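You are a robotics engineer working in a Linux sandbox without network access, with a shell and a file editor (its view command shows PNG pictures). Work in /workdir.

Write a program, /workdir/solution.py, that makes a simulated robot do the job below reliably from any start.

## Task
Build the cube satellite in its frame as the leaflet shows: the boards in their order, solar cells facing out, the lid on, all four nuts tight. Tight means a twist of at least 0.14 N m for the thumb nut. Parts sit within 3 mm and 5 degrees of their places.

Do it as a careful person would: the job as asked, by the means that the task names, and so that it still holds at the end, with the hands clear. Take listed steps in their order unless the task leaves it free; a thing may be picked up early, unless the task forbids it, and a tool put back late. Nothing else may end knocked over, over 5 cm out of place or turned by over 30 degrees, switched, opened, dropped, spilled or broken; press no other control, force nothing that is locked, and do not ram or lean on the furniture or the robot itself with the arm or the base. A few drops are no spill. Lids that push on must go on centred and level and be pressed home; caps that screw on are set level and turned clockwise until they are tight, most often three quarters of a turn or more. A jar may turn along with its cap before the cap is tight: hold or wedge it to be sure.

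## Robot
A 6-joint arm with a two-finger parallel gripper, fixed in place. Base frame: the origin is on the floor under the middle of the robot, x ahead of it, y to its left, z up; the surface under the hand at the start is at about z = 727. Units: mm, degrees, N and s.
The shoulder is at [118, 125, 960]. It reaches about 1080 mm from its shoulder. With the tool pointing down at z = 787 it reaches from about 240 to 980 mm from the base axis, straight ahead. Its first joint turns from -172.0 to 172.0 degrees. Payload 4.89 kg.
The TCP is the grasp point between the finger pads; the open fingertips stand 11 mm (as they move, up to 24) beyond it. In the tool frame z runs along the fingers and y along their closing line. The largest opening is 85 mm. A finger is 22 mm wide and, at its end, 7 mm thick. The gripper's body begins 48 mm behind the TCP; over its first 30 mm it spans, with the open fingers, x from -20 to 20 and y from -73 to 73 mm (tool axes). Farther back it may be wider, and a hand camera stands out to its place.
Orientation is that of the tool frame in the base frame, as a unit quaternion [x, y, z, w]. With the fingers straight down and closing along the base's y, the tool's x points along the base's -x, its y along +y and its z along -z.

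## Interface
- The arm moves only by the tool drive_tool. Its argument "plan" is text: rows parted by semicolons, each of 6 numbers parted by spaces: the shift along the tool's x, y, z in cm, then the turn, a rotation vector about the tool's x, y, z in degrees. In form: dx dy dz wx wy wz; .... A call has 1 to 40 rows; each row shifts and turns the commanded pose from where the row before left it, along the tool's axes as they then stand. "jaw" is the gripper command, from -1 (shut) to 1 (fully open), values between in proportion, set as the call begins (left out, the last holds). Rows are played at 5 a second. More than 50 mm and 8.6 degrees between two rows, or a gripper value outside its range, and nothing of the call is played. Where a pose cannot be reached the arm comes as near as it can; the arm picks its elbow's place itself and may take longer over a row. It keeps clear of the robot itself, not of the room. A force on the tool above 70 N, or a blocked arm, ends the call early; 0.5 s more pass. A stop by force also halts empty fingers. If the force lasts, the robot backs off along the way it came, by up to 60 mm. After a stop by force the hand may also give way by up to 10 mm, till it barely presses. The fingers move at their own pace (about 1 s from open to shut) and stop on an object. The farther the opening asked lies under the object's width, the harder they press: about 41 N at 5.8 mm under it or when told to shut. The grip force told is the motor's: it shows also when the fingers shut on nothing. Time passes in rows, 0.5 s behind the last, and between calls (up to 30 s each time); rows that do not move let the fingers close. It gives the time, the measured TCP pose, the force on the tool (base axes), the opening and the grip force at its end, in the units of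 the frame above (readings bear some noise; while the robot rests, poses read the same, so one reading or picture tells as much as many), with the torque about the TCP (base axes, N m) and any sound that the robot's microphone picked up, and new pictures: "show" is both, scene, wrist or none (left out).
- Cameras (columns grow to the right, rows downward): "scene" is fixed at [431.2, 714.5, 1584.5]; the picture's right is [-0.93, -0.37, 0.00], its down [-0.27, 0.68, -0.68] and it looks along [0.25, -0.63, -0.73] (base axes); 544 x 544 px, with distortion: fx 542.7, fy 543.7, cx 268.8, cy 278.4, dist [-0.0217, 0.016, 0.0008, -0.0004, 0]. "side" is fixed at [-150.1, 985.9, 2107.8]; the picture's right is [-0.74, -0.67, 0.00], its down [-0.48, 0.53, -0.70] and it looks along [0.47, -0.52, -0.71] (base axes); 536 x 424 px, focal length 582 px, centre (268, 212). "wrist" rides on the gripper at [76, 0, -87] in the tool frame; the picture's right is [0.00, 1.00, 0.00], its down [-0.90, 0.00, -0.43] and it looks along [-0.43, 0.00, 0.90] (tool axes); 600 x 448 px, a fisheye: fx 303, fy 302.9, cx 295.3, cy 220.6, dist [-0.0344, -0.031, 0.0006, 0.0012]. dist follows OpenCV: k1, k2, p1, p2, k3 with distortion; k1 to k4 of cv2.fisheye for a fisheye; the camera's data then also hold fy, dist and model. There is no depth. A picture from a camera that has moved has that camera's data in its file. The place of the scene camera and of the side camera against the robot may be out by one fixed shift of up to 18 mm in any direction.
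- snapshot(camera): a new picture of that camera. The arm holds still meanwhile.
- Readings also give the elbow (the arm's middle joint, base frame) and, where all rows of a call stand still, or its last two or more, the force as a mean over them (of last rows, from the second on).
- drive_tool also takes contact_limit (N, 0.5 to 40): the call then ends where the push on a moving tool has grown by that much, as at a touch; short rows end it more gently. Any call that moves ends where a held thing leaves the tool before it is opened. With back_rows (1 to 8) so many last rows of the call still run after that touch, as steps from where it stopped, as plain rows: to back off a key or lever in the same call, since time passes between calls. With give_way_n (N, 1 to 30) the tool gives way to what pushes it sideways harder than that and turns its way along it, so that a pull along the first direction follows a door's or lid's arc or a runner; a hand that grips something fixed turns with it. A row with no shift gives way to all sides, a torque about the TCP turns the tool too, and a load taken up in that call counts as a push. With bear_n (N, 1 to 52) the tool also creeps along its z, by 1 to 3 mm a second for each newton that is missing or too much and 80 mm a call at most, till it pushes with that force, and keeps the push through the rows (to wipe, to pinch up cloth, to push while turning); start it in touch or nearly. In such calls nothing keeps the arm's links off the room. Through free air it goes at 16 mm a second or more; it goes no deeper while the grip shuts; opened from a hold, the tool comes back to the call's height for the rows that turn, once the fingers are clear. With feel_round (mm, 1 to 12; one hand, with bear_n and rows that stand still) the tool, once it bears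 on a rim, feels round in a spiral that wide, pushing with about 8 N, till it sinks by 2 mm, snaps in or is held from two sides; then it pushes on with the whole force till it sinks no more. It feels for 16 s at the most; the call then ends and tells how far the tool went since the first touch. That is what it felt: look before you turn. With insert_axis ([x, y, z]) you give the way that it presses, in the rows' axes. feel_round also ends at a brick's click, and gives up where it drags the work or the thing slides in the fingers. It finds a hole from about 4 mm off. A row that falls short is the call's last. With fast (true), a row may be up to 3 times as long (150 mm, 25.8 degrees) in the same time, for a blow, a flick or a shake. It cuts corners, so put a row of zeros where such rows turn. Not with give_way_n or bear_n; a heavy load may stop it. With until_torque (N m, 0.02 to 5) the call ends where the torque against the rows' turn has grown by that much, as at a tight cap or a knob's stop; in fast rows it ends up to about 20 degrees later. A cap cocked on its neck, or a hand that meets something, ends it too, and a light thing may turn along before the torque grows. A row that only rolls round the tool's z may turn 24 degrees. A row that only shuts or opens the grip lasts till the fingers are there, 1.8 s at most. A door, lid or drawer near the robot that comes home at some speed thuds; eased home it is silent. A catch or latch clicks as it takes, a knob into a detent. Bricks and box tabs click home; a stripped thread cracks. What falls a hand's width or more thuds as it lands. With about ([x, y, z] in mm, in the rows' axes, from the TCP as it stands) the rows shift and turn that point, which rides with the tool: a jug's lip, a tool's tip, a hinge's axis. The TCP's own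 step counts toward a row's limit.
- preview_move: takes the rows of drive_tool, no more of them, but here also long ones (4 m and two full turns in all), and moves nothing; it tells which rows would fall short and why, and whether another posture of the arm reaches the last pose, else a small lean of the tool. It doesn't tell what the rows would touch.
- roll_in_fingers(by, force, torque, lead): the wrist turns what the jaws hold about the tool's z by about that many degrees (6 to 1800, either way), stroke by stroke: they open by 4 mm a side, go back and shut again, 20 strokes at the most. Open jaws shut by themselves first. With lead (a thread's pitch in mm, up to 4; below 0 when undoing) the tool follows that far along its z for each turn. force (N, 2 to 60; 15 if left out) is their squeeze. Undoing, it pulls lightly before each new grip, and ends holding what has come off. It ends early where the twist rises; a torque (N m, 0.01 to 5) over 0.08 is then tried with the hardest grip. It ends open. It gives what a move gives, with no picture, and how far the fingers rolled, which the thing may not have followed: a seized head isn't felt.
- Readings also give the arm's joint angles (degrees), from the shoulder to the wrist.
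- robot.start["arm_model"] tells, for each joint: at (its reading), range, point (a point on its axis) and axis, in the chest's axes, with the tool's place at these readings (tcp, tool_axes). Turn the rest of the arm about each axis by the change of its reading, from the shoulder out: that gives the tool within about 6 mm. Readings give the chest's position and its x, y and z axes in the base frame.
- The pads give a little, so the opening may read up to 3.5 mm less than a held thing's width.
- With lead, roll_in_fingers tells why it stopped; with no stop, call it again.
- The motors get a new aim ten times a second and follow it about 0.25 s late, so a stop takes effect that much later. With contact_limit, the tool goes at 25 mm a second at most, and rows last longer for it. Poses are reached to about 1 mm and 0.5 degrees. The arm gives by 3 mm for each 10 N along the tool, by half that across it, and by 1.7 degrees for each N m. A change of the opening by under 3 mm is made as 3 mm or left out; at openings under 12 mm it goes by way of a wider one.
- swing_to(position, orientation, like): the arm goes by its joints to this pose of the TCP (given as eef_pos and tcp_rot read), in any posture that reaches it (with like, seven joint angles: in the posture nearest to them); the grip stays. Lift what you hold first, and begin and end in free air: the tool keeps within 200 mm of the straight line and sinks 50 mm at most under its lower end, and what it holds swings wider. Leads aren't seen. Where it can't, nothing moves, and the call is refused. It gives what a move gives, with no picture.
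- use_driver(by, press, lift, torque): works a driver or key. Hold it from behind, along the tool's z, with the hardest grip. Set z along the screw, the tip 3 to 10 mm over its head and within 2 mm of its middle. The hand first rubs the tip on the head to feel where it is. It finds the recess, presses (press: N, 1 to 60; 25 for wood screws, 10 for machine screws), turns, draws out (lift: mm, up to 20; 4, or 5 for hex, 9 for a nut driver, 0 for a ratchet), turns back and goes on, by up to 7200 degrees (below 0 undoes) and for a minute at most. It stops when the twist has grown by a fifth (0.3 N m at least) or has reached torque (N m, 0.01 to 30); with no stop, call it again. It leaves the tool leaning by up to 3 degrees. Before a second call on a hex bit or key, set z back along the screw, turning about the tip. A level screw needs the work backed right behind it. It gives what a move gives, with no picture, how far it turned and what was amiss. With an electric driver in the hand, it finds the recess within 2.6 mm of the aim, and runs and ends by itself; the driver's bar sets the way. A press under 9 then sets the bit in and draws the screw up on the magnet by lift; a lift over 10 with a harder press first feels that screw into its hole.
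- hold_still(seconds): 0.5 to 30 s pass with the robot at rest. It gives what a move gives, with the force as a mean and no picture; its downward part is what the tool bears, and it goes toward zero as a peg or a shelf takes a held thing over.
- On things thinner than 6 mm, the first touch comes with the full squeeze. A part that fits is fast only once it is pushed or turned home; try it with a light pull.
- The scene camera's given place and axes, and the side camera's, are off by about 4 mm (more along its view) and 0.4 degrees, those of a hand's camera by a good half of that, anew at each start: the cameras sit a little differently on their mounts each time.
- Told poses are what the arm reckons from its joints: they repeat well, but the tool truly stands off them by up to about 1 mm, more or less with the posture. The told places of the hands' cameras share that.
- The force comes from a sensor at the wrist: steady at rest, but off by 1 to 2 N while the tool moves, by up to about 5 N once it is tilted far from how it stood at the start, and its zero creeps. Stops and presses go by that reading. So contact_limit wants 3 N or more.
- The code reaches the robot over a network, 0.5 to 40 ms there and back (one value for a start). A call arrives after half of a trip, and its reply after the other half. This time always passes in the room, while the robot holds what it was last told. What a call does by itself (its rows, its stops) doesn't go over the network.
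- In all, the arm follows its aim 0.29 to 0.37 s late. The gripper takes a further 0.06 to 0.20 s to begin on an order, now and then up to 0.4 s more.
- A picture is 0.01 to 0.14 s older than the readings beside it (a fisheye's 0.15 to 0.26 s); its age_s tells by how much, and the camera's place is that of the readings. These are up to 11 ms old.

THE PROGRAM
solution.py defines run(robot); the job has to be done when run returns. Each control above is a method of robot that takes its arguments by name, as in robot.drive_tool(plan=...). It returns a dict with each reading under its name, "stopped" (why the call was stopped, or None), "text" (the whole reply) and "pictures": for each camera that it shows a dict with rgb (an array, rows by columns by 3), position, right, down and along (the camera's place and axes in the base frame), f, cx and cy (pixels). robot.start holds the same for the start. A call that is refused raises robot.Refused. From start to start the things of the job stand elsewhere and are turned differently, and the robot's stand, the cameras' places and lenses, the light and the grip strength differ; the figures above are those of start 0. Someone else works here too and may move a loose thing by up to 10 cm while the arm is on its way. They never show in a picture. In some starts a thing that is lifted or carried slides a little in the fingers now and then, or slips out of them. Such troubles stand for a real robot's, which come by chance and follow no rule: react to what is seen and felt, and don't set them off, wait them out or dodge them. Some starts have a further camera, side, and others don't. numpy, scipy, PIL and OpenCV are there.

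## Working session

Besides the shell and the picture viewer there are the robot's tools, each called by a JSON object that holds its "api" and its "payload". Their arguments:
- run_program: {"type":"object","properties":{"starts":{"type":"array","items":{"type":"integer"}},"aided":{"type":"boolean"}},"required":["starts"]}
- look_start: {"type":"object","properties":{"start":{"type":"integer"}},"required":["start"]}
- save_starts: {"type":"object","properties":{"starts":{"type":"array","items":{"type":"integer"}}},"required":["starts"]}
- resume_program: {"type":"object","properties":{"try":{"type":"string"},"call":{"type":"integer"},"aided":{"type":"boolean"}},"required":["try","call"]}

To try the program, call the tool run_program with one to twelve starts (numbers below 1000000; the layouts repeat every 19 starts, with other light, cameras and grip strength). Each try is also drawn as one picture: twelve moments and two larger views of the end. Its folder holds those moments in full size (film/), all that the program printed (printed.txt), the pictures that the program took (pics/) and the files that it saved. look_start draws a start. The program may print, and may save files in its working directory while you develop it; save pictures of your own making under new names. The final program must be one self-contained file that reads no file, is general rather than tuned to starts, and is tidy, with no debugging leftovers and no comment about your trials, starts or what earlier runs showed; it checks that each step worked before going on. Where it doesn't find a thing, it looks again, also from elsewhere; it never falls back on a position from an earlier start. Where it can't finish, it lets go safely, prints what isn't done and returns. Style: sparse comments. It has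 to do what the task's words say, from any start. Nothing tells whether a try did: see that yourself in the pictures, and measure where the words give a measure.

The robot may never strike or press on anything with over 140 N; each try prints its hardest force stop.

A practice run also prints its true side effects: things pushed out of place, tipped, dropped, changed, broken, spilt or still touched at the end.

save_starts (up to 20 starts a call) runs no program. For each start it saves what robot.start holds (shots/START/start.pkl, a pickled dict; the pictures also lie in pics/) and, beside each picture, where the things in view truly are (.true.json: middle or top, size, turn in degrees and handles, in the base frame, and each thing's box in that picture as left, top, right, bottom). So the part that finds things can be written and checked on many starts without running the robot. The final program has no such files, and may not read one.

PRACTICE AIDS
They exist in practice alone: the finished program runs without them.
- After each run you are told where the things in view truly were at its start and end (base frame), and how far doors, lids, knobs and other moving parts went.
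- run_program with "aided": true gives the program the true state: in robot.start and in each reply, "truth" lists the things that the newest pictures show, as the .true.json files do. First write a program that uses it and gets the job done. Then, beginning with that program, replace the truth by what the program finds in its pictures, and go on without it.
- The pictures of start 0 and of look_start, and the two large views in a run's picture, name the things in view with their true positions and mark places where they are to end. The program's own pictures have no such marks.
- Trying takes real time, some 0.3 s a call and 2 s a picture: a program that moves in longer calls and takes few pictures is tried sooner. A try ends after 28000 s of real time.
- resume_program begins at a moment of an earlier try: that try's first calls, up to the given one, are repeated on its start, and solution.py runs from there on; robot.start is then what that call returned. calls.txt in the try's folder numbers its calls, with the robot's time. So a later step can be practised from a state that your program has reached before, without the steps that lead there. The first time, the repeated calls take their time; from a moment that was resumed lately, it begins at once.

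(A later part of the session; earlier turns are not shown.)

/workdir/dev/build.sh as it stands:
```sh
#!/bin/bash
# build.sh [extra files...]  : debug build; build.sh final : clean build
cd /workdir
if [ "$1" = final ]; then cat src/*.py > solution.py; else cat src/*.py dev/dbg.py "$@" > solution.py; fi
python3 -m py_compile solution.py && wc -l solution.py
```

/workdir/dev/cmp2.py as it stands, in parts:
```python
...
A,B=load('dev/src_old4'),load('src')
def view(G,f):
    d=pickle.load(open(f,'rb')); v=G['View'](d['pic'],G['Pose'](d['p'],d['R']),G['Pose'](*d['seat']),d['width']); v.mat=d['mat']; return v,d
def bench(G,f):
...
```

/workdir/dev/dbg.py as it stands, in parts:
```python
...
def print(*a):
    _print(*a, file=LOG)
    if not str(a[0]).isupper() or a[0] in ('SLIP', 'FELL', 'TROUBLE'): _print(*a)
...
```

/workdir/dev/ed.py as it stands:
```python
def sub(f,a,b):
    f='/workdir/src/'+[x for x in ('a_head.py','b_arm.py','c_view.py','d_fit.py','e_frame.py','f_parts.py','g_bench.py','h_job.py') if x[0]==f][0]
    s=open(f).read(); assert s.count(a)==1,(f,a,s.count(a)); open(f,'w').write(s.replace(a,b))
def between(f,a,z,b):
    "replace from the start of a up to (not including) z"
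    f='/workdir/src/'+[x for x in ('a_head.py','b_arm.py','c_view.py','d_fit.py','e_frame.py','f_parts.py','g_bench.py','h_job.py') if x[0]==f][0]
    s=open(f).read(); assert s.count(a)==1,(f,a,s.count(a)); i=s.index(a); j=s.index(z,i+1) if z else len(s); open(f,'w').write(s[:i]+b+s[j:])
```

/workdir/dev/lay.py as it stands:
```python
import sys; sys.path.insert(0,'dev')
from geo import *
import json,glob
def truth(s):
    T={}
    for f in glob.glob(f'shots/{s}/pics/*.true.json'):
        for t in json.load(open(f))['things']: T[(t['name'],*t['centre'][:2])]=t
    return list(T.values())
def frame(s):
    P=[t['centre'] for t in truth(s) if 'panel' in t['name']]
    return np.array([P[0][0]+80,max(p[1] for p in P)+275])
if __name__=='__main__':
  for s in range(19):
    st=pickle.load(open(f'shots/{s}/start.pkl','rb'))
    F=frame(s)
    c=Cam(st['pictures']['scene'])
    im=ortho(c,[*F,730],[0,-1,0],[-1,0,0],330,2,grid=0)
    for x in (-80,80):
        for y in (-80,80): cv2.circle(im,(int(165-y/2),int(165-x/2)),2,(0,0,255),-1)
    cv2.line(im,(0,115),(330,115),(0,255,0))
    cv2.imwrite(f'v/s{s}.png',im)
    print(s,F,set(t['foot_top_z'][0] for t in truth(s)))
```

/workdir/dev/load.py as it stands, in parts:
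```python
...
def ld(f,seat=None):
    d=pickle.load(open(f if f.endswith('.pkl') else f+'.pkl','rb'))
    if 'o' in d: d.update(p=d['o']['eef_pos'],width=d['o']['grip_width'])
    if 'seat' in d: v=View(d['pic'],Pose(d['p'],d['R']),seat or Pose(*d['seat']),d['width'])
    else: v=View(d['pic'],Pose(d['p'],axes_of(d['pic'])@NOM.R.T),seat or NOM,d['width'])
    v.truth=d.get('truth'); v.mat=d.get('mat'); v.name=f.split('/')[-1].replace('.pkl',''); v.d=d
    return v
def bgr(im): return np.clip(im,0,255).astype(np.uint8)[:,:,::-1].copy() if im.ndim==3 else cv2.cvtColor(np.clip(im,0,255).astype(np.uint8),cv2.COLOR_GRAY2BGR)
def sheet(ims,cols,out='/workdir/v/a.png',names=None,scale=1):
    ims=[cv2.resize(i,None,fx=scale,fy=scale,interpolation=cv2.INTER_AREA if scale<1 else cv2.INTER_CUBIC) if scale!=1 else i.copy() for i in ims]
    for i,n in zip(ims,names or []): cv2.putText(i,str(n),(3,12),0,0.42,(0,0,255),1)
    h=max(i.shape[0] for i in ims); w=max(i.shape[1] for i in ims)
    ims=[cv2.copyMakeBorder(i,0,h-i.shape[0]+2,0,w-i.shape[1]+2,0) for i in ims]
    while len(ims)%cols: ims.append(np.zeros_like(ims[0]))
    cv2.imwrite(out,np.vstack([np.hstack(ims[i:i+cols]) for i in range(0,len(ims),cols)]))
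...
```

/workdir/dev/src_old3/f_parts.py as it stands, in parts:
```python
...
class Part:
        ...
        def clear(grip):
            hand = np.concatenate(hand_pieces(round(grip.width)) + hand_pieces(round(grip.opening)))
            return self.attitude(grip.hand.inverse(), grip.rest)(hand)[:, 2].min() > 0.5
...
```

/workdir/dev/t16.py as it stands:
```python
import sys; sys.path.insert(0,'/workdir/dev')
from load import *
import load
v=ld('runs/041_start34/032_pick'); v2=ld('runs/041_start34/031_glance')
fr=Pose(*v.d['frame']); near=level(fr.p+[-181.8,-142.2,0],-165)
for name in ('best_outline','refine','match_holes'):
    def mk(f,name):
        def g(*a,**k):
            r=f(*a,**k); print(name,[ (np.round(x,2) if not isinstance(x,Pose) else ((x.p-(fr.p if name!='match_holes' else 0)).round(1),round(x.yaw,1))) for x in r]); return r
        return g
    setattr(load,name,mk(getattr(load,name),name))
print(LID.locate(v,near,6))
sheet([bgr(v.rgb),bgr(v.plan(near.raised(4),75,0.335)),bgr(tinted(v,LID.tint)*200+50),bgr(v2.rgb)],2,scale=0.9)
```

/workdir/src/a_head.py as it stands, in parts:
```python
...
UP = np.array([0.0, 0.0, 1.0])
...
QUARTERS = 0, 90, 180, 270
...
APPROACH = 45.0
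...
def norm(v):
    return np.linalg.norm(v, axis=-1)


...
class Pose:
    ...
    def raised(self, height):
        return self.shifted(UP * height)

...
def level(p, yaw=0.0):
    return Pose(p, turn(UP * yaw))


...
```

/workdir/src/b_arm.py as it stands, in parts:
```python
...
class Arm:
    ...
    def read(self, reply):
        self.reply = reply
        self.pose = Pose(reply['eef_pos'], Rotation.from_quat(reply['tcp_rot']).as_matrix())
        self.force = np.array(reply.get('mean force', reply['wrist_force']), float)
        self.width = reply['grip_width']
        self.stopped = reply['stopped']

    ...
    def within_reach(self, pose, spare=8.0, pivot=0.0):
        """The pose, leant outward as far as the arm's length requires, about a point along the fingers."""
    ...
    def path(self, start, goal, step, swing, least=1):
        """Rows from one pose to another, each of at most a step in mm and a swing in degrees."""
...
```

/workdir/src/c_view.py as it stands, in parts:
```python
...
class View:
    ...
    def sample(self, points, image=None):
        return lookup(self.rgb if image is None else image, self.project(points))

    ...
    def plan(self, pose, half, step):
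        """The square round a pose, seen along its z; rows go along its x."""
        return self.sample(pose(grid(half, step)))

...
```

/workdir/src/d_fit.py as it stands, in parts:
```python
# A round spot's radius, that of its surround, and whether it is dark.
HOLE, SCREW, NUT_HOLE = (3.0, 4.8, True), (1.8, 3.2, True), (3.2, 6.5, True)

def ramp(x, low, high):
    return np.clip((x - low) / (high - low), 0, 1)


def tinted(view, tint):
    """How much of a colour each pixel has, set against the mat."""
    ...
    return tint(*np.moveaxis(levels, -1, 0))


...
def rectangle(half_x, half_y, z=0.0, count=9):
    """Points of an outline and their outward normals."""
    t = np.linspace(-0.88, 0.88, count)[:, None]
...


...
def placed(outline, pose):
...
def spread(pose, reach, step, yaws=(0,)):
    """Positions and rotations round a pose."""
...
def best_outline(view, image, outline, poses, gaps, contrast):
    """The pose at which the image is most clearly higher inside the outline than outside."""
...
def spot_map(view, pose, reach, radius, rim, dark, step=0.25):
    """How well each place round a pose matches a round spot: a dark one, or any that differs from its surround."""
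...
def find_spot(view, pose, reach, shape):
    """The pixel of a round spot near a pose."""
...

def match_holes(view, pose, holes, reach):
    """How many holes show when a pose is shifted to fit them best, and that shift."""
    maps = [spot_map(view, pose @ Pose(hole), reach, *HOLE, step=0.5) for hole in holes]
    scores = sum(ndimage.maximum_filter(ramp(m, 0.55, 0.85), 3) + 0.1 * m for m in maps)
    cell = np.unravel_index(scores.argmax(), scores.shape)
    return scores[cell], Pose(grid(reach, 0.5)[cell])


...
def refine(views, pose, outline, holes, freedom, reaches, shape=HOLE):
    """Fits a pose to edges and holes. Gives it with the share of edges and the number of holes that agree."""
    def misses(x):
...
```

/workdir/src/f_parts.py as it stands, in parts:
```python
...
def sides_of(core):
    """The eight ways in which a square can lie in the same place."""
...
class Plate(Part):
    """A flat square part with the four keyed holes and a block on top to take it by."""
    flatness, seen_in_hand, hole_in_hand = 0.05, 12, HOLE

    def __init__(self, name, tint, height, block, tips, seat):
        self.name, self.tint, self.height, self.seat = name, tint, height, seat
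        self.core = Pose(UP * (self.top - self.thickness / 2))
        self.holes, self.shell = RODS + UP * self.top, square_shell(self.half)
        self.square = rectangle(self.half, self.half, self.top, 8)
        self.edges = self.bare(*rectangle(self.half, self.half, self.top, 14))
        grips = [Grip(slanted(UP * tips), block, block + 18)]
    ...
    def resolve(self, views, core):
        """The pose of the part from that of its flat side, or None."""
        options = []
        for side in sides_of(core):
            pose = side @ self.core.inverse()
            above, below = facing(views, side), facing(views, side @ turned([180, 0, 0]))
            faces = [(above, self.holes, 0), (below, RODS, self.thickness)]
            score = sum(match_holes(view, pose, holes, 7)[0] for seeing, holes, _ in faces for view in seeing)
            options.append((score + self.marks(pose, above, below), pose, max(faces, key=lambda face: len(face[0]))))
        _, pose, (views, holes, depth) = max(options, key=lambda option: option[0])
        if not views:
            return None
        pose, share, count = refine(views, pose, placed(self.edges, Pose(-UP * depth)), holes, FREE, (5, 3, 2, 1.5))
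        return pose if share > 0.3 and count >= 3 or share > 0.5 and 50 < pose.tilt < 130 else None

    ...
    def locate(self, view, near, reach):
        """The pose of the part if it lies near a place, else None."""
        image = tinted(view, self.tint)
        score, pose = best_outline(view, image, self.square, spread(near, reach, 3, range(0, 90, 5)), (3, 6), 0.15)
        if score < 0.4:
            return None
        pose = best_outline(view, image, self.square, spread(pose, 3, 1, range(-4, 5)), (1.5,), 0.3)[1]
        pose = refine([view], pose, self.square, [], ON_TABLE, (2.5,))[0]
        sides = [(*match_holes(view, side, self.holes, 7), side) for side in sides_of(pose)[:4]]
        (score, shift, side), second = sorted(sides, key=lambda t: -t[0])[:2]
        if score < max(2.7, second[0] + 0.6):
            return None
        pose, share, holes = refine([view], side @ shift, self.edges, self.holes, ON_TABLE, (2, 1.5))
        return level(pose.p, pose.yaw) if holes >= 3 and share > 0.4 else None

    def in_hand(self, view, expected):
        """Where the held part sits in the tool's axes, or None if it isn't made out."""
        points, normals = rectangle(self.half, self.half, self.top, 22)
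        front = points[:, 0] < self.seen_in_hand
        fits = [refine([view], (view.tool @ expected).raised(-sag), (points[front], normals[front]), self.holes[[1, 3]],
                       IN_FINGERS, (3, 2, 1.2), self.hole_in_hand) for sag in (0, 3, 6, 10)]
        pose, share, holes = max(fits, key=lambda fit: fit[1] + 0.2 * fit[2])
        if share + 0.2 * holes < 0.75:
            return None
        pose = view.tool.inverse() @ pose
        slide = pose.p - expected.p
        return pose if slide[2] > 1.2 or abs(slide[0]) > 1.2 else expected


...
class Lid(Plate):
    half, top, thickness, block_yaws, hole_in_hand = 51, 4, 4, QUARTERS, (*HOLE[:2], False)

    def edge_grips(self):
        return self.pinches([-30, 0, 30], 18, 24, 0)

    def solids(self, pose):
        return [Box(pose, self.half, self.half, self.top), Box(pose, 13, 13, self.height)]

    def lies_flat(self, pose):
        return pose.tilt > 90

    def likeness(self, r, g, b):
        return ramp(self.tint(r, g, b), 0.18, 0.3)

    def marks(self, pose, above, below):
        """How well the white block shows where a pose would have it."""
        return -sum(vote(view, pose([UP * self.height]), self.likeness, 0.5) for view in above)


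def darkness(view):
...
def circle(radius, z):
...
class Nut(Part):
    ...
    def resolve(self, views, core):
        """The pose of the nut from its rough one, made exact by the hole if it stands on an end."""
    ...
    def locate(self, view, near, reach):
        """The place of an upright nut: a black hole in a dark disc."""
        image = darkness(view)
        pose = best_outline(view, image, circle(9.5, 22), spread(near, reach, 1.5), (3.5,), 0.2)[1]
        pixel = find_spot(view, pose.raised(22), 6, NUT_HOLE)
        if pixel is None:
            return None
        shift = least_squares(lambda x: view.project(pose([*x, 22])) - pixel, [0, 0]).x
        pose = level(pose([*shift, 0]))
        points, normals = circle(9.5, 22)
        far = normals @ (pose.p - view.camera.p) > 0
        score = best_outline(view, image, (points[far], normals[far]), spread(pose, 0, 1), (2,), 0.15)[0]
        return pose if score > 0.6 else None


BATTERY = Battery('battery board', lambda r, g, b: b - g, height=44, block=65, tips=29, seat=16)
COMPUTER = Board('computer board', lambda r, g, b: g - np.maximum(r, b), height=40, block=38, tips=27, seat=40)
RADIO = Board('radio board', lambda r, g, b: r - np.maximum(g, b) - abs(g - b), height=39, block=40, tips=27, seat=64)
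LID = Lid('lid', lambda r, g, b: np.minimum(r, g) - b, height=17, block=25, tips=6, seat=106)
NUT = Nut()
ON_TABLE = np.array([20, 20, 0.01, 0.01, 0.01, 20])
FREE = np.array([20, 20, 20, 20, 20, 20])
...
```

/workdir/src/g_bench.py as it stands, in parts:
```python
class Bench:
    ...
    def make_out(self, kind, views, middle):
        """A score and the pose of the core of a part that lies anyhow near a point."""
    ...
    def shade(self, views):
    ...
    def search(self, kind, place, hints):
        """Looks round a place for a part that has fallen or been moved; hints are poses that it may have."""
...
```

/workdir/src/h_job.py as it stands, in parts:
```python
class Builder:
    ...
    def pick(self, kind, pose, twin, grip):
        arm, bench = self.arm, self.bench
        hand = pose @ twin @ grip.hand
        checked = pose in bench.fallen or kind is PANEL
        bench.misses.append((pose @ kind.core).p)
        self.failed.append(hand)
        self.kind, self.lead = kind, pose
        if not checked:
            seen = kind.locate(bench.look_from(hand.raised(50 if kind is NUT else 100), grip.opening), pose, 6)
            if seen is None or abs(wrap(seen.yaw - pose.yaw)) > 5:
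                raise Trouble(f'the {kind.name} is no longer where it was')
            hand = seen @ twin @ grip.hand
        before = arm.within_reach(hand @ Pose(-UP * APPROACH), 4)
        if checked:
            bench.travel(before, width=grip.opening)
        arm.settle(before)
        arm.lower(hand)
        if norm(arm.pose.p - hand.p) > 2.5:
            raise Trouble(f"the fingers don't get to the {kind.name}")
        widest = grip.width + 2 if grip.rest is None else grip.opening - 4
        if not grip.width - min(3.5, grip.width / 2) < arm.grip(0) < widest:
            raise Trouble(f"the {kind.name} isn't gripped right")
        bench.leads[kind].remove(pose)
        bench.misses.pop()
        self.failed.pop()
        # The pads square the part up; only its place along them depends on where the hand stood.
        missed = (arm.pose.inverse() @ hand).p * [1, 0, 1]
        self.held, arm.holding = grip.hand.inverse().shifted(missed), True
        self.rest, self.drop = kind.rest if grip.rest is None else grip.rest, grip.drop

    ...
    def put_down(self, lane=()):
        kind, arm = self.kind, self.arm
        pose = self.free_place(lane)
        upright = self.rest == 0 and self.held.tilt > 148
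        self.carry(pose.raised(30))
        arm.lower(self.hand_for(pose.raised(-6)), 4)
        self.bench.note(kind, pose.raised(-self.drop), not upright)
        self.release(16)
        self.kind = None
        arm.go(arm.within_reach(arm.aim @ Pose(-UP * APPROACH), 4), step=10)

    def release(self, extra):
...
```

View /workdir/v/a.png

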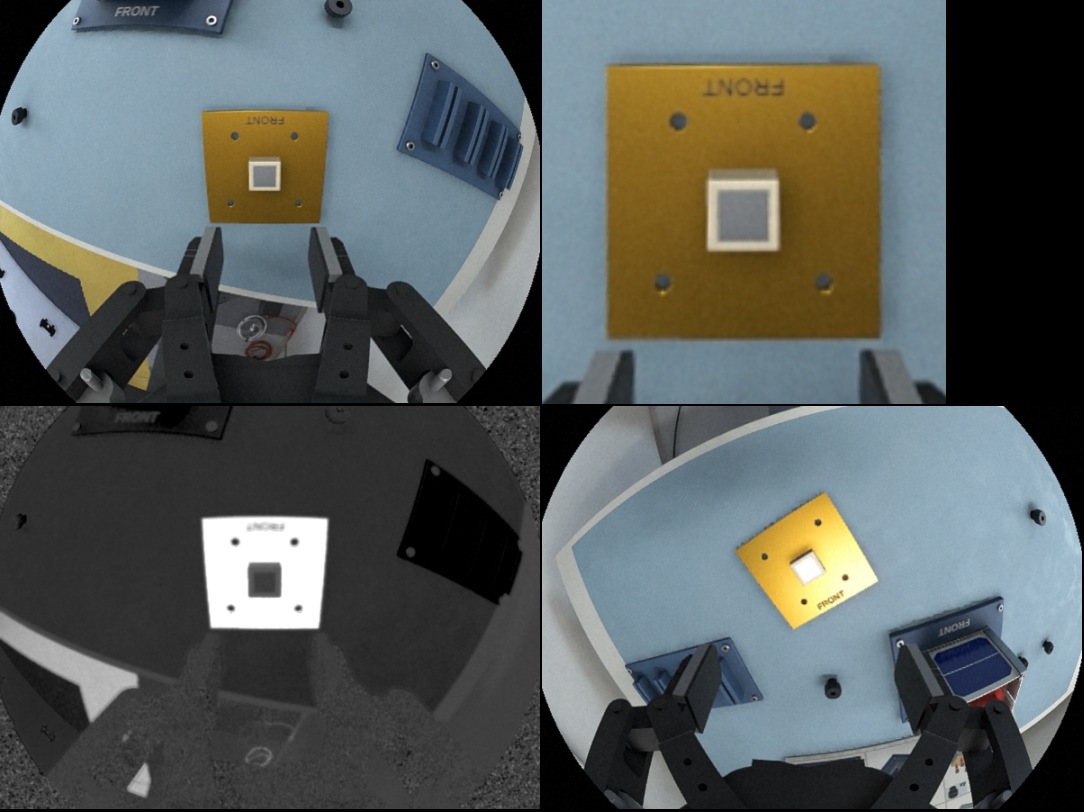

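```bash
cd /workdir; cat > dev/t17.py <<'E'
import sys; sys.path.insert(0,'/workdir/dev')
from load import *
import load
from multiprocessing import Pool
def scores(v,kind,pose,shape):
    out=[]
    for side in sides_of(pose)[:4]:
        maps=[spot_map(v,side@Pose(h),7,*shape,step=0.5) for h in kind.holes]
        out.append(sum(ndimage.maximum_filter(ramp(m,0.55,0.85),3)+0.1*m for m in maps).max())
    return np.array(out)
def one(f):
    try: v=ld(f)
    except Exception: return []
    if v.mat is None or not v.d.get('frame'): return []
    near=level([*v.tool.p[:2],v.d['frame'][0][2]]); res=[]
    for kind in (BATTERY,COMPUTER,RADIO,LID):
        image=tinted(v,kind.tint)
        if np.median(v.sample(near(rectangle(30,30,kind.top)[0]),image))<0.15: continue
        s,pose=best_outline(v,image,kind.square,spread(near,12,3,range(0,90,5)),(3,6),0.15)
        if s<0.6: continue
        pose=best_outline(v,image,kind.square,spread(pose,3,1,range(-4,5)),(1.5,),0.3)[1]
        pose,share,_=refine([v],pose,kind.square,[],ON_TABLE,(2.5,))
        if share<0.5: continue
        res.append((f,kind.name,scores(v,kind,pose,(3,4.8,True)),scores(v,kind,pose,(3,4.8,False))))
    return res
if __name__=='__main__':
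    fs=[f for f in sorted(glob.glob('runs/0[2-4]*/*.pkl')) if re.search('_(glance|pick).pkl',f)]
    print(len(fs))
    with Pool(2) as p: R=sum(p.map(one,fs,20),[])
    pickle.dump(R,open('dev/holes.pkl','wb'))
    for name in ('battery board','computer board','radio board','lid'):
        r=[x for x in R if x[1]==name]
        for k,lab in ((2,'dark'),(3,'differs')):
            S=np.sort([x[k] for x in r],1)
            print(name,lab,len(r),'best',np.percentile(S[:,-1],[0,1,5,25,50]),'second',np.percentile(S[:,-2],[50,95,100]),'fail',(S[:,-1]<np.maximum(2.7,S[:,-2]+0.6)).sum())
        print('  disagree',sum(x[2].argmax()!=x[3].argmax() for x in r))
E
time python3 dev/t17.py
```

```text
1335
battery board dark 203 best [0.17 0.35 4.22 4.38 4.39] second [2.24 2.39 2.49] fail 8
battery board differs 203 best [0.23 0.31 4.37 4.38 4.39] second [2.21 2.37 2.44] fail 8
  disagree 3
computer board dark 93 best [3.63 3.99 4.36 4.38 4.39] second [2.24 2.44 2.52] fail 0
computer board differs 93 best [4.08 4.36 4.38 4.39 4.39] second [2.18 2.41 2.78] fail 0
  disagree 0
radio board dark 148 best [4.26 4.33 4.38 4.39 4.39] second [2.24 2.43 2.56] fail 0
radio board differs 148 best [4.37 4.37 4.38 4.39 4.39] second [2.18 2.37 2.45] fail 0
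  disagree 0
lid dark 256 best [2.23 3.69 4.36 4.37 4.38] second [2.2  2.23 2.41] fail 2
lid differs 256 best [3.34 4.22 4.38 4.39 4.39] second [2.17 2.21 2.22] fail 0
  disagree 0
real	0m53.118s
user	1m33.314s
sys	0m9.858s
```

```bash
cd /workdir; rm -rf dev/src_old4; cp -r src dev/src_old4; python3 - <<'E'
import sys; sys.path.insert(0,'dev')
from ed import *
sub('d',"def match_holes(view, pose, holes, reach):","def match_holes(view, pose, holes, shape, reach=7):")
sub('d',"reach, *HOLE, step=0.5)","reach, *shape, step=0.5)")
sub('f',"flatness, seen_in_hand, hole_in_hand = 0.05, 12, HOLE","flatness, seen_in_hand, hole = 0.05, 12, HOLE")
sub('f',"sum(match_holes(view, pose, holes, 7)[0] for","sum(match_holes(view, pose, holes, self.hole)[0] for")
sub('f',"""        pose, share, count = refine(views, pose, placed(self.edges, Pose(-UP * depth)), holes, FREE, (5, 3, 2, 1.5))
""","""        edges = placed(self.edges, Pose(-UP * depth))
        pose, share, count = refine(views, pose, edges, holes, FREE, (5, 3, 2, 1.5), self.hole)
""")
sub('f',"match_holes(view, side, self.holes, 7), side)","match_holes(view, side, self.holes, self.hole), side)")
sub('f',"self.edges, self.holes, ON_TABLE, (2, 1.5))","self.edges, self.holes, ON_TABLE, (2, 1.5), self.hole)")
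sub('f',"self.hole_in_hand) for sag","self.hole) for sag")
sub('f',"half, top, thickness, block_yaws, hole_in_hand = 51, 4, 4, QUARTERS, (*HOLE[:2], False)","half, top, thickness, block_yaws, hole = 51, 4, 4, QUARTERS, LID_HOLE")
sub('d',"HOLE, SCREW, NUT_HOLE = (3.0, 4.8, True), (1.8, 3.2, True), (3.2, 6.5, True)","HOLE, LID_HOLE, SCREW, NUT_HOLE = (3.0, 4.8, True), (3.0, 4.8, False), (1.8, 3.2, True), (3.2, 6.5, True)")
sub('h',"""        bench.misses.append((pose @ kind.core).p)
        self.failed.append(hand)
        self.kind, self.lead = kind, pose
""","""        self.kind, self.lead = kind, pose
""")
sub('h',"""        before = arm.within_reach(hand @ Pose(-UP * APPROACH), 4)
        if checked:
""","""        bench.misses.append((pose @ kind.core).p)
        self.failed.append(hand)
        before = arm.within_reach(hand @ Pose(-UP * APPROACH), 4)
        if checked:
""")
sub('h',"""        bench.misses.pop()
        self.failed.pop()
""","""        bench.misses.pop()
        self.failed.clear()
""")
sub('h',"""        self.kind = None
        self.failed.clear()
""","""        self.kind = None
""")
E
cat > dev/cmp3.py <<'E'
exec(open('dev/cmp2.py').read().split('seen={}')[0])
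from multiprocessing import Pool
jobs=[]
for run in sorted(glob.glob('runs/0[34]*_start*')):
    if not glob.glob(run+'/log.txt'): continue
    pics=[];step=0;n=0
    for l in open(run+'/log.txt'):
        if l.startswith('STEP'): step=int(l.split()[1])
        if l.startswith('   PIC'): pics.append(f"{run}/{l.split()[1]}.pkl")
        if l.startswith('EXAMINE lid') and glob.glob(f'{run}/state{step}.pkl') and n<8: jobs.append((run,step,pics[-4:],l)); n+=1
def one(job):
    run,step,pics,l=job; out=[]
    for G in (A,B):
        try: b,kinds=bench(G,f'{run}/state{step}.pkl')
        except Exception as e: return
        vs=b.shade([view(G,f)[0] for f in pics])
        if G is A: s,core=b.make_out(kinds['lid'],vs,b.frame.p+np.array(re.search(r'\[(.*)\]',l)[1].split(),float))
        out.append(kinds['lid'].resolve(vs,G['Pose'](core.p,core.R)))
    a,c=out
    if a is None or c is None: return run,l.strip(),a is not None,c is not None
    return run,round(a.tilt),np.linalg.norm(a.p-c.p).round(1),np.linalg.norm(A['vector_of'](a.R.T@c.R)).round(1)
with Pool(2) as p:
    R=[r for r in p.map(one,jobs) if r]
print(len(R)); [print(r) for r in R if isinstance(r[1],str) or r[2]>0.4 or r[3]>0.6]
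E
time python3 dev/cmp3.py;  sed -i 's/^for name in (.best_outline.*/for name in ():/' dev/t16.py; python3 dev/t16.py
```

```text
17
<load.Pose object at 0x7fd3f17990d0>
real	0m32.149s
user	0m54.987s
sys	0m3.437s
```

```bash
cd /workdir; cat > dev/missed.py <<'E'
import glob,re,sys
import numpy as np
pos=lambda l:np.array(re.search(r'\[(.*?)\]',l)[1].split(),float)
for f in sorted(glob.glob('runs/0*/log.txt')):
    if f.split('/')[1][:3] < sys.argv[1]: continue
    L=open(f).read().split('\n'); last=None
    for i,l in enumerate(L):
        if l.startswith('FOUND'): last=l
        if l.startswith('Trouble') and not re.search('slipped|purpose|right way round',l):
            nxt=next((x for x in L[i:] if x.startswith('FOUND')),None)
            w=next((re.search(r' w (\S+)',x)[1] for x in L[i::-1] if ' w ' in x),None)
            print(f.split('/')[1],l[9:60],'w',w,'fallen' in last,nxt and (pos(nxt)-pos(last)).round().tolist())
E
python3 dev/missed.py 033
```

```text
033_start21 the solar panel doesn't go in. w 2.7 False [111.0, 334.0, -1.0]
033_start24 the lid isn't gripped right. w 0.0 False [57.0, -34.0, 0.0]
033_start30 the radio board isn't gripped right. w 0.0 False [68.0, 53.0, 0.0]
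034_start11 a move was refused (row 1 steps farther than a row  w 78.1 False [36.0, 104.0, 0.0]
034_start11 the fingers don't get to the battery board. w 85.1 False [0.0, 0.0, 0.0]
034_start11 a move was refused (row 1 steps farther than a row  w 78.1 False None
034_start11 a move was refused (row 1 steps farther than a row  w 78.1 False None
034_start11 a move was refused (row 1 steps farther than a row  w 78.1 False None
034_start11 a move was refused (row 1 steps farther than a row  w 78.1 False None
034_start11 a move was refused (row 1 steps farther than a row  w 78.1 False None
034_start11 a move was refused (row 1 steps farther than a row  w 78.1 False None
034_start15 the battery board isn't gripped right. w 0.0 False [42.0, 57.0, 0.0]
034_start17 a move was refused (row 1 steps farther than a row  w 78.1 False [46.0, 36.0, 0.0]
035_start10 the fingers don't get to the battery board. w 85.1 False [92.0, 289.0, 4.0]
035_start13 the computer board isn't gripped right. w 0.0 False [29.0, 54.0, -0.0]
036_start14 the thumb nut is no longer where it was. w 36.4 False [-0.0, 0.0, 0.0]
037_start1 the solar panel doesn't go in. w 2.8 False [232.0, 347.0, -0.0]
037_start1 the solar panel jams. w 2.8 False [218.0, 115.0, 0.0]
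037_start13 the battery board isn't gripped right. w 0.0 False [-50.0, 63.0, 0.0]
037_start3 the battery board isn't gripped right. w 0.0 False [63.0, -60.0, 0.0]
037_start3 the solar panel doesn't go in. w 2.7 False [169.0, 141.0, 0.0]
041_start34 the lid is no longer where it was. w 43.2 False [0.0, 0.0, 0.0]
041_start34 the lid is no longer where it was. w 43.6 False [-0.0, 0.0, 0.0]
041_start40 the thumb nut isn't gripped right. w 0.0 False [9.0, -54.0, 0.0]
```

```bash
cd /workdir; cat > dev/t18.py <<'E'
import sys; sys.path.insert(0,'/workdir/dev')
from load import *
from multiprocessing import Pool
def detail(view,near,reach):
    image = darkness(view)
    pose = best_outline(view, image, circle(9.5, 22), spread(near, reach, 1.5), (3.5,), 0.2)[1]
    m=spot_map(view,pose.raised(22),6,*NUT_HOLE); i,j=np.unravel_index(m.argmax(),m.shape)
    pose=pose@Pose([(i-24)/4,(j-24)/4,0])
    points, normals = circle(9.5, 22); far = normals @ (pose.p - view.camera.p) > 0
    return m.max(),best_outline(view, image, (points[far], normals[far]), spread(pose, 0, 1), (2,), 0.15)[0],norm(pose.p-near.p)
def one(f):
    try: v=ld(f)
    except Exception: return
    if v.mat is None or not v.d.get('frame'): return
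    z=v.d['frame'][0][2]
    if 'pick' in f and abs(v.width-36)>1.5: return
    near=level([*v.tool.p[:2],z])
    if 'glance' in f:
        nxt=glob.glob(f[:f.rindex('/')]+f"/{int(f.split('/')[-1][:3])+1:03d}_pick.pkl")
        if not nxt or abs(ld(nxt[0]).width-36)>1.5: return
    return (f,*detail(v,near,12 if 'glance' in f else 6),NUT.locate(v,near,12 if 'glance' in f else 6) is not None)
if __name__=='__main__':
    fs=[f for f in sorted(glob.glob('runs/0[2-4]*/*.pkl')) if re.search('_(glance|pick).pkl',f)]
    with Pool(2) as p: R=[r for r in p.map(one,fs,20) if r]
    for k in ('glance','pick'):
        r=[x for x in R if k in x[0]]
        print(k,len(r),np.percentile([x[1] for x in r],[0,2,10,50]),np.percentile([x[2] for x in r],[0,2,10,50]),sum(not x[4] for x in r))
    bad=sorted(R,key=lambda x:min(x[1]-0.75,(x[2]-0.6)/2))[:12]
    for x in bad: print(x[0][5:],np.round(x[1:4],2),x[4])
    ims=[]
    for x in bad:
        v=ld(x[0]); ims.append(bgr(v.plan(level([*v.tool.p[:2],v.d['frame'][0][2]+22]),25,0.25)*1.5))
    sheet(ims,6,names=[x[0][5:20] for x in bad])
E
python3 dev/t18.py
```

```text
glance 123 [0.88 0.94 0.97 0.99] [0.67 0.95 0.98 0.99] 0
pick 123 [0.26 0.62 0.94 0.98] [-0.    0.12  0.97  1.  ] 5
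028_start5/055_pick.pkl [ 0.26 -0.    9.43] False
028_start6/055_pick.pkl [0.28 0.02 6.71] False
029_start2/047_pick.pkl [0.41 0.03 7.35] False
028_start4/057_pick.pkl [0.99 0.24 0.35] False
028_start4/056_glance.pkl [0.99 0.67 2.26] True
033_start28/040_glance.pkl [0.99 0.67 3.01] True
037_start13/069_pick.pkl [0.99 0.77 0.35] True
033_start26/039_pick.pkl [0.88 1.   0.25] True
033_start26/037_pick.pkl [0.88 1.   0.  ] True
033_start26/038_glance.pkl [0.88 1.   4.83] True
036_start12/080_pick.pkl [0.9  1.   0.56] True
036_start7/073_pick.pkl [0.91 1.   0.56] True
```

View /workdir/v/a.png

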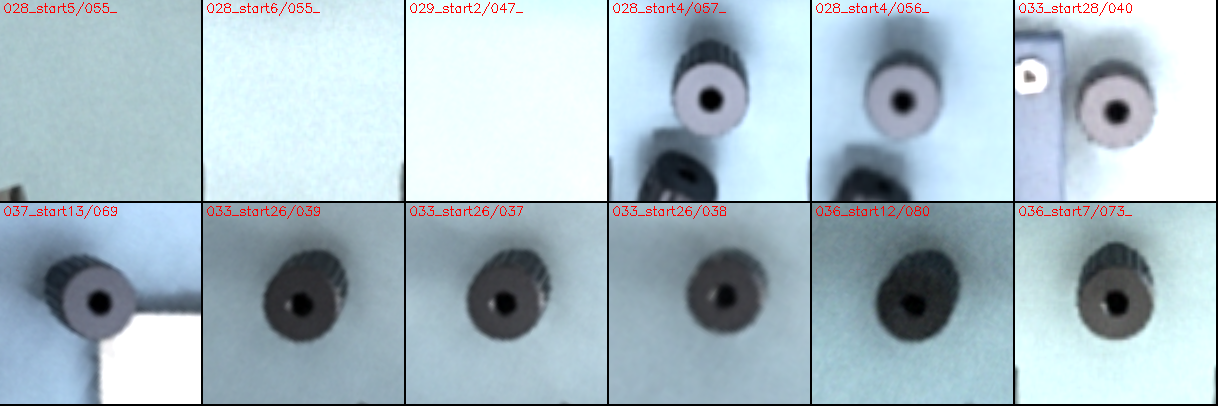

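```bash
cd /workdir; cat > dev/t19.py <<'E'
from t18 import *
v=[ld(f) for f in sorted(glob.glob('runs/036_start14/*_pick.pkl'))]
for x in v:
    if abs(x.width-36)<1.5:
        near=level([*x.tool.p[:2],x.d['frame'][0][2]])
        pose = best_outline(x, darkness(x), circle(9.5, 22), spread(near, 6, 1.5), (3.5,), 0.2)[1]
        m=spot_map(x,pose.raised(22),6,*NUT_HOLE)
        print(x.name,NUT.locate(x,near,6) is not None,np.round(detail(x,near,6),2),(pose.p-near.p).round(1),np.unravel_index(m.argmax(),m.shape))
for f in ('028_start4/057_pick','028_start4/056_glance','033_start28/040_glance','037_start13/069_pick','036_start12/080_pick','033_start26/039_pick'):
    x=ld('runs/'+f); near=level([*x.tool.p[:2],x.d['frame'][0][2]])
    pose = best_outline(x, darkness(x), circle(9.5, 22), spread(near, 6, 1.5), (3.5,), 0.2)[1]
    m=spot_map(x,pose.raised(22),6,*NUT_HOLE); i,j=np.unravel_index(m.argmax(),m.shape); pose=pose@Pose([(i-24)/4,(j-24)/4,0])
    points, normals = circle(9.5, 22); far = normals @ (pose.p - x.camera.p) > 0
    print(f,[round(float(best_outline(x, darkness(x)+k*tinted(x,lambda r,g,b:r-g), (points[far], normals[far]), spread(pose, 0, 1), (2,), 0.15)[0]),2) for k in (0,0.5,1,1.5,2)])
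E
cd /workdir; PYTHONPATH=dev python3 dev/t19.py
```

```text
Traceback (most recent call last):
  File "/workdir/dev/t19.py", line 1, in <module>
    from t18 import *
  File "/workdir/dev/t18.py", line 2, in <module>
    from load import *
  File "/workdir/dev/load.py", line 3, in <module>
    exec(compile(_src,'SRC','exec'))
    ~~~~^^^^^^^^^^^^^^^^^^^^^^^^^^^^
  File "SRC", line 8, in <module>
    if 'o' in d: d.update(p=d['o']['eef_pos'],width=d['o']['grip_width'])
    ^^^^^^
ModuleNotFoundError: No module named 'cv2'
```

```bash
cd /workdir; python3 dev/t19.py
```

```text
043_pick True [0.97 1.   0.79] [-4.5  1.5  0. ] (np.int64(39), np.int64(19))
053_pick True [0.98 1.   0.25] [-4.5  0.   0. ] (np.int64(42), np.int64(25))
063_pick True [0.97 1.   0.75] [-4.5  1.5  0. ] (np.int64(39), np.int64(18))
073_pick True [0.97 1.   0.35] [-4.5  1.5  0. ] (np.int64(43), np.int64(19))
075_pick False [0.92 1.   6.71] [0. 0. 0.] (np.int64(48), np.int64(12))
028_start4/057_pick [0.24, 0.31, 0.37, 0.42, 0.48]
028_start4/056_glance [0.67, 0.79, 0.87, 0.93, 0.96]
033_start28/040_glance [0.67, 0.74, 0.8, 0.85, 0.9]
037_start13/069_pick [0.77, 0.79, 0.81, 0.82, 0.84]
036_start12/080_pick [1.0, 1.0, 1.0, 1.0, 1.0]
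033_start26/039_pick [1.0, 1.0, 1.0, 1.0, 1.0]
```

```bash
cd /workdir; python3 - <<'E'
import sys; sys.path.insert(0,'dev')
from ed import *
sub('f',"find_spot(view, pose.raised(22), 6, NUT_HOLE)","find_spot(view, pose.raised(22), 9, NUT_HOLE)")
sub('f',"""        score = best_outline(view, image, (points[far], normals[far]), spread(pose, 0, 1), (2,), 0.15)[0]
        return pose if score > 0.6 else None
""","""        # Under glare the top is as bright as the mat, but greyer.
        image = image + 2 * tinted(view, lambda r, g, b: r - g)
        score = best_outline(view, image, (points[far], normals[far]), spread(pose, 0, 1), (2,), 0.15)[0]
        return pose if score > 0.45 else None
""")
E
python3 dev/t18.py | head -7; dev/build.sh
```

```text
glance 123 [0.88 0.94 0.97 0.99] [0.67 0.95 0.98 0.99] 0
pick 123 [0.26 0.62 0.94 0.98] [-0.    0.12  0.97  1.  ] 3
028_start5/055_pick.pkl [ 0.26 -0.    9.43] False
028_start6/055_pick.pkl [0.28 0.02 6.71] False
029_start2/047_pick.pkl [0.41 0.03 7.35] False
028_start4/057_pick.pkl [0.99 0.24 0.35] True
028_start4/056_glance.pkl [0.99 0.67 2.26] True
1952 solution.py
```

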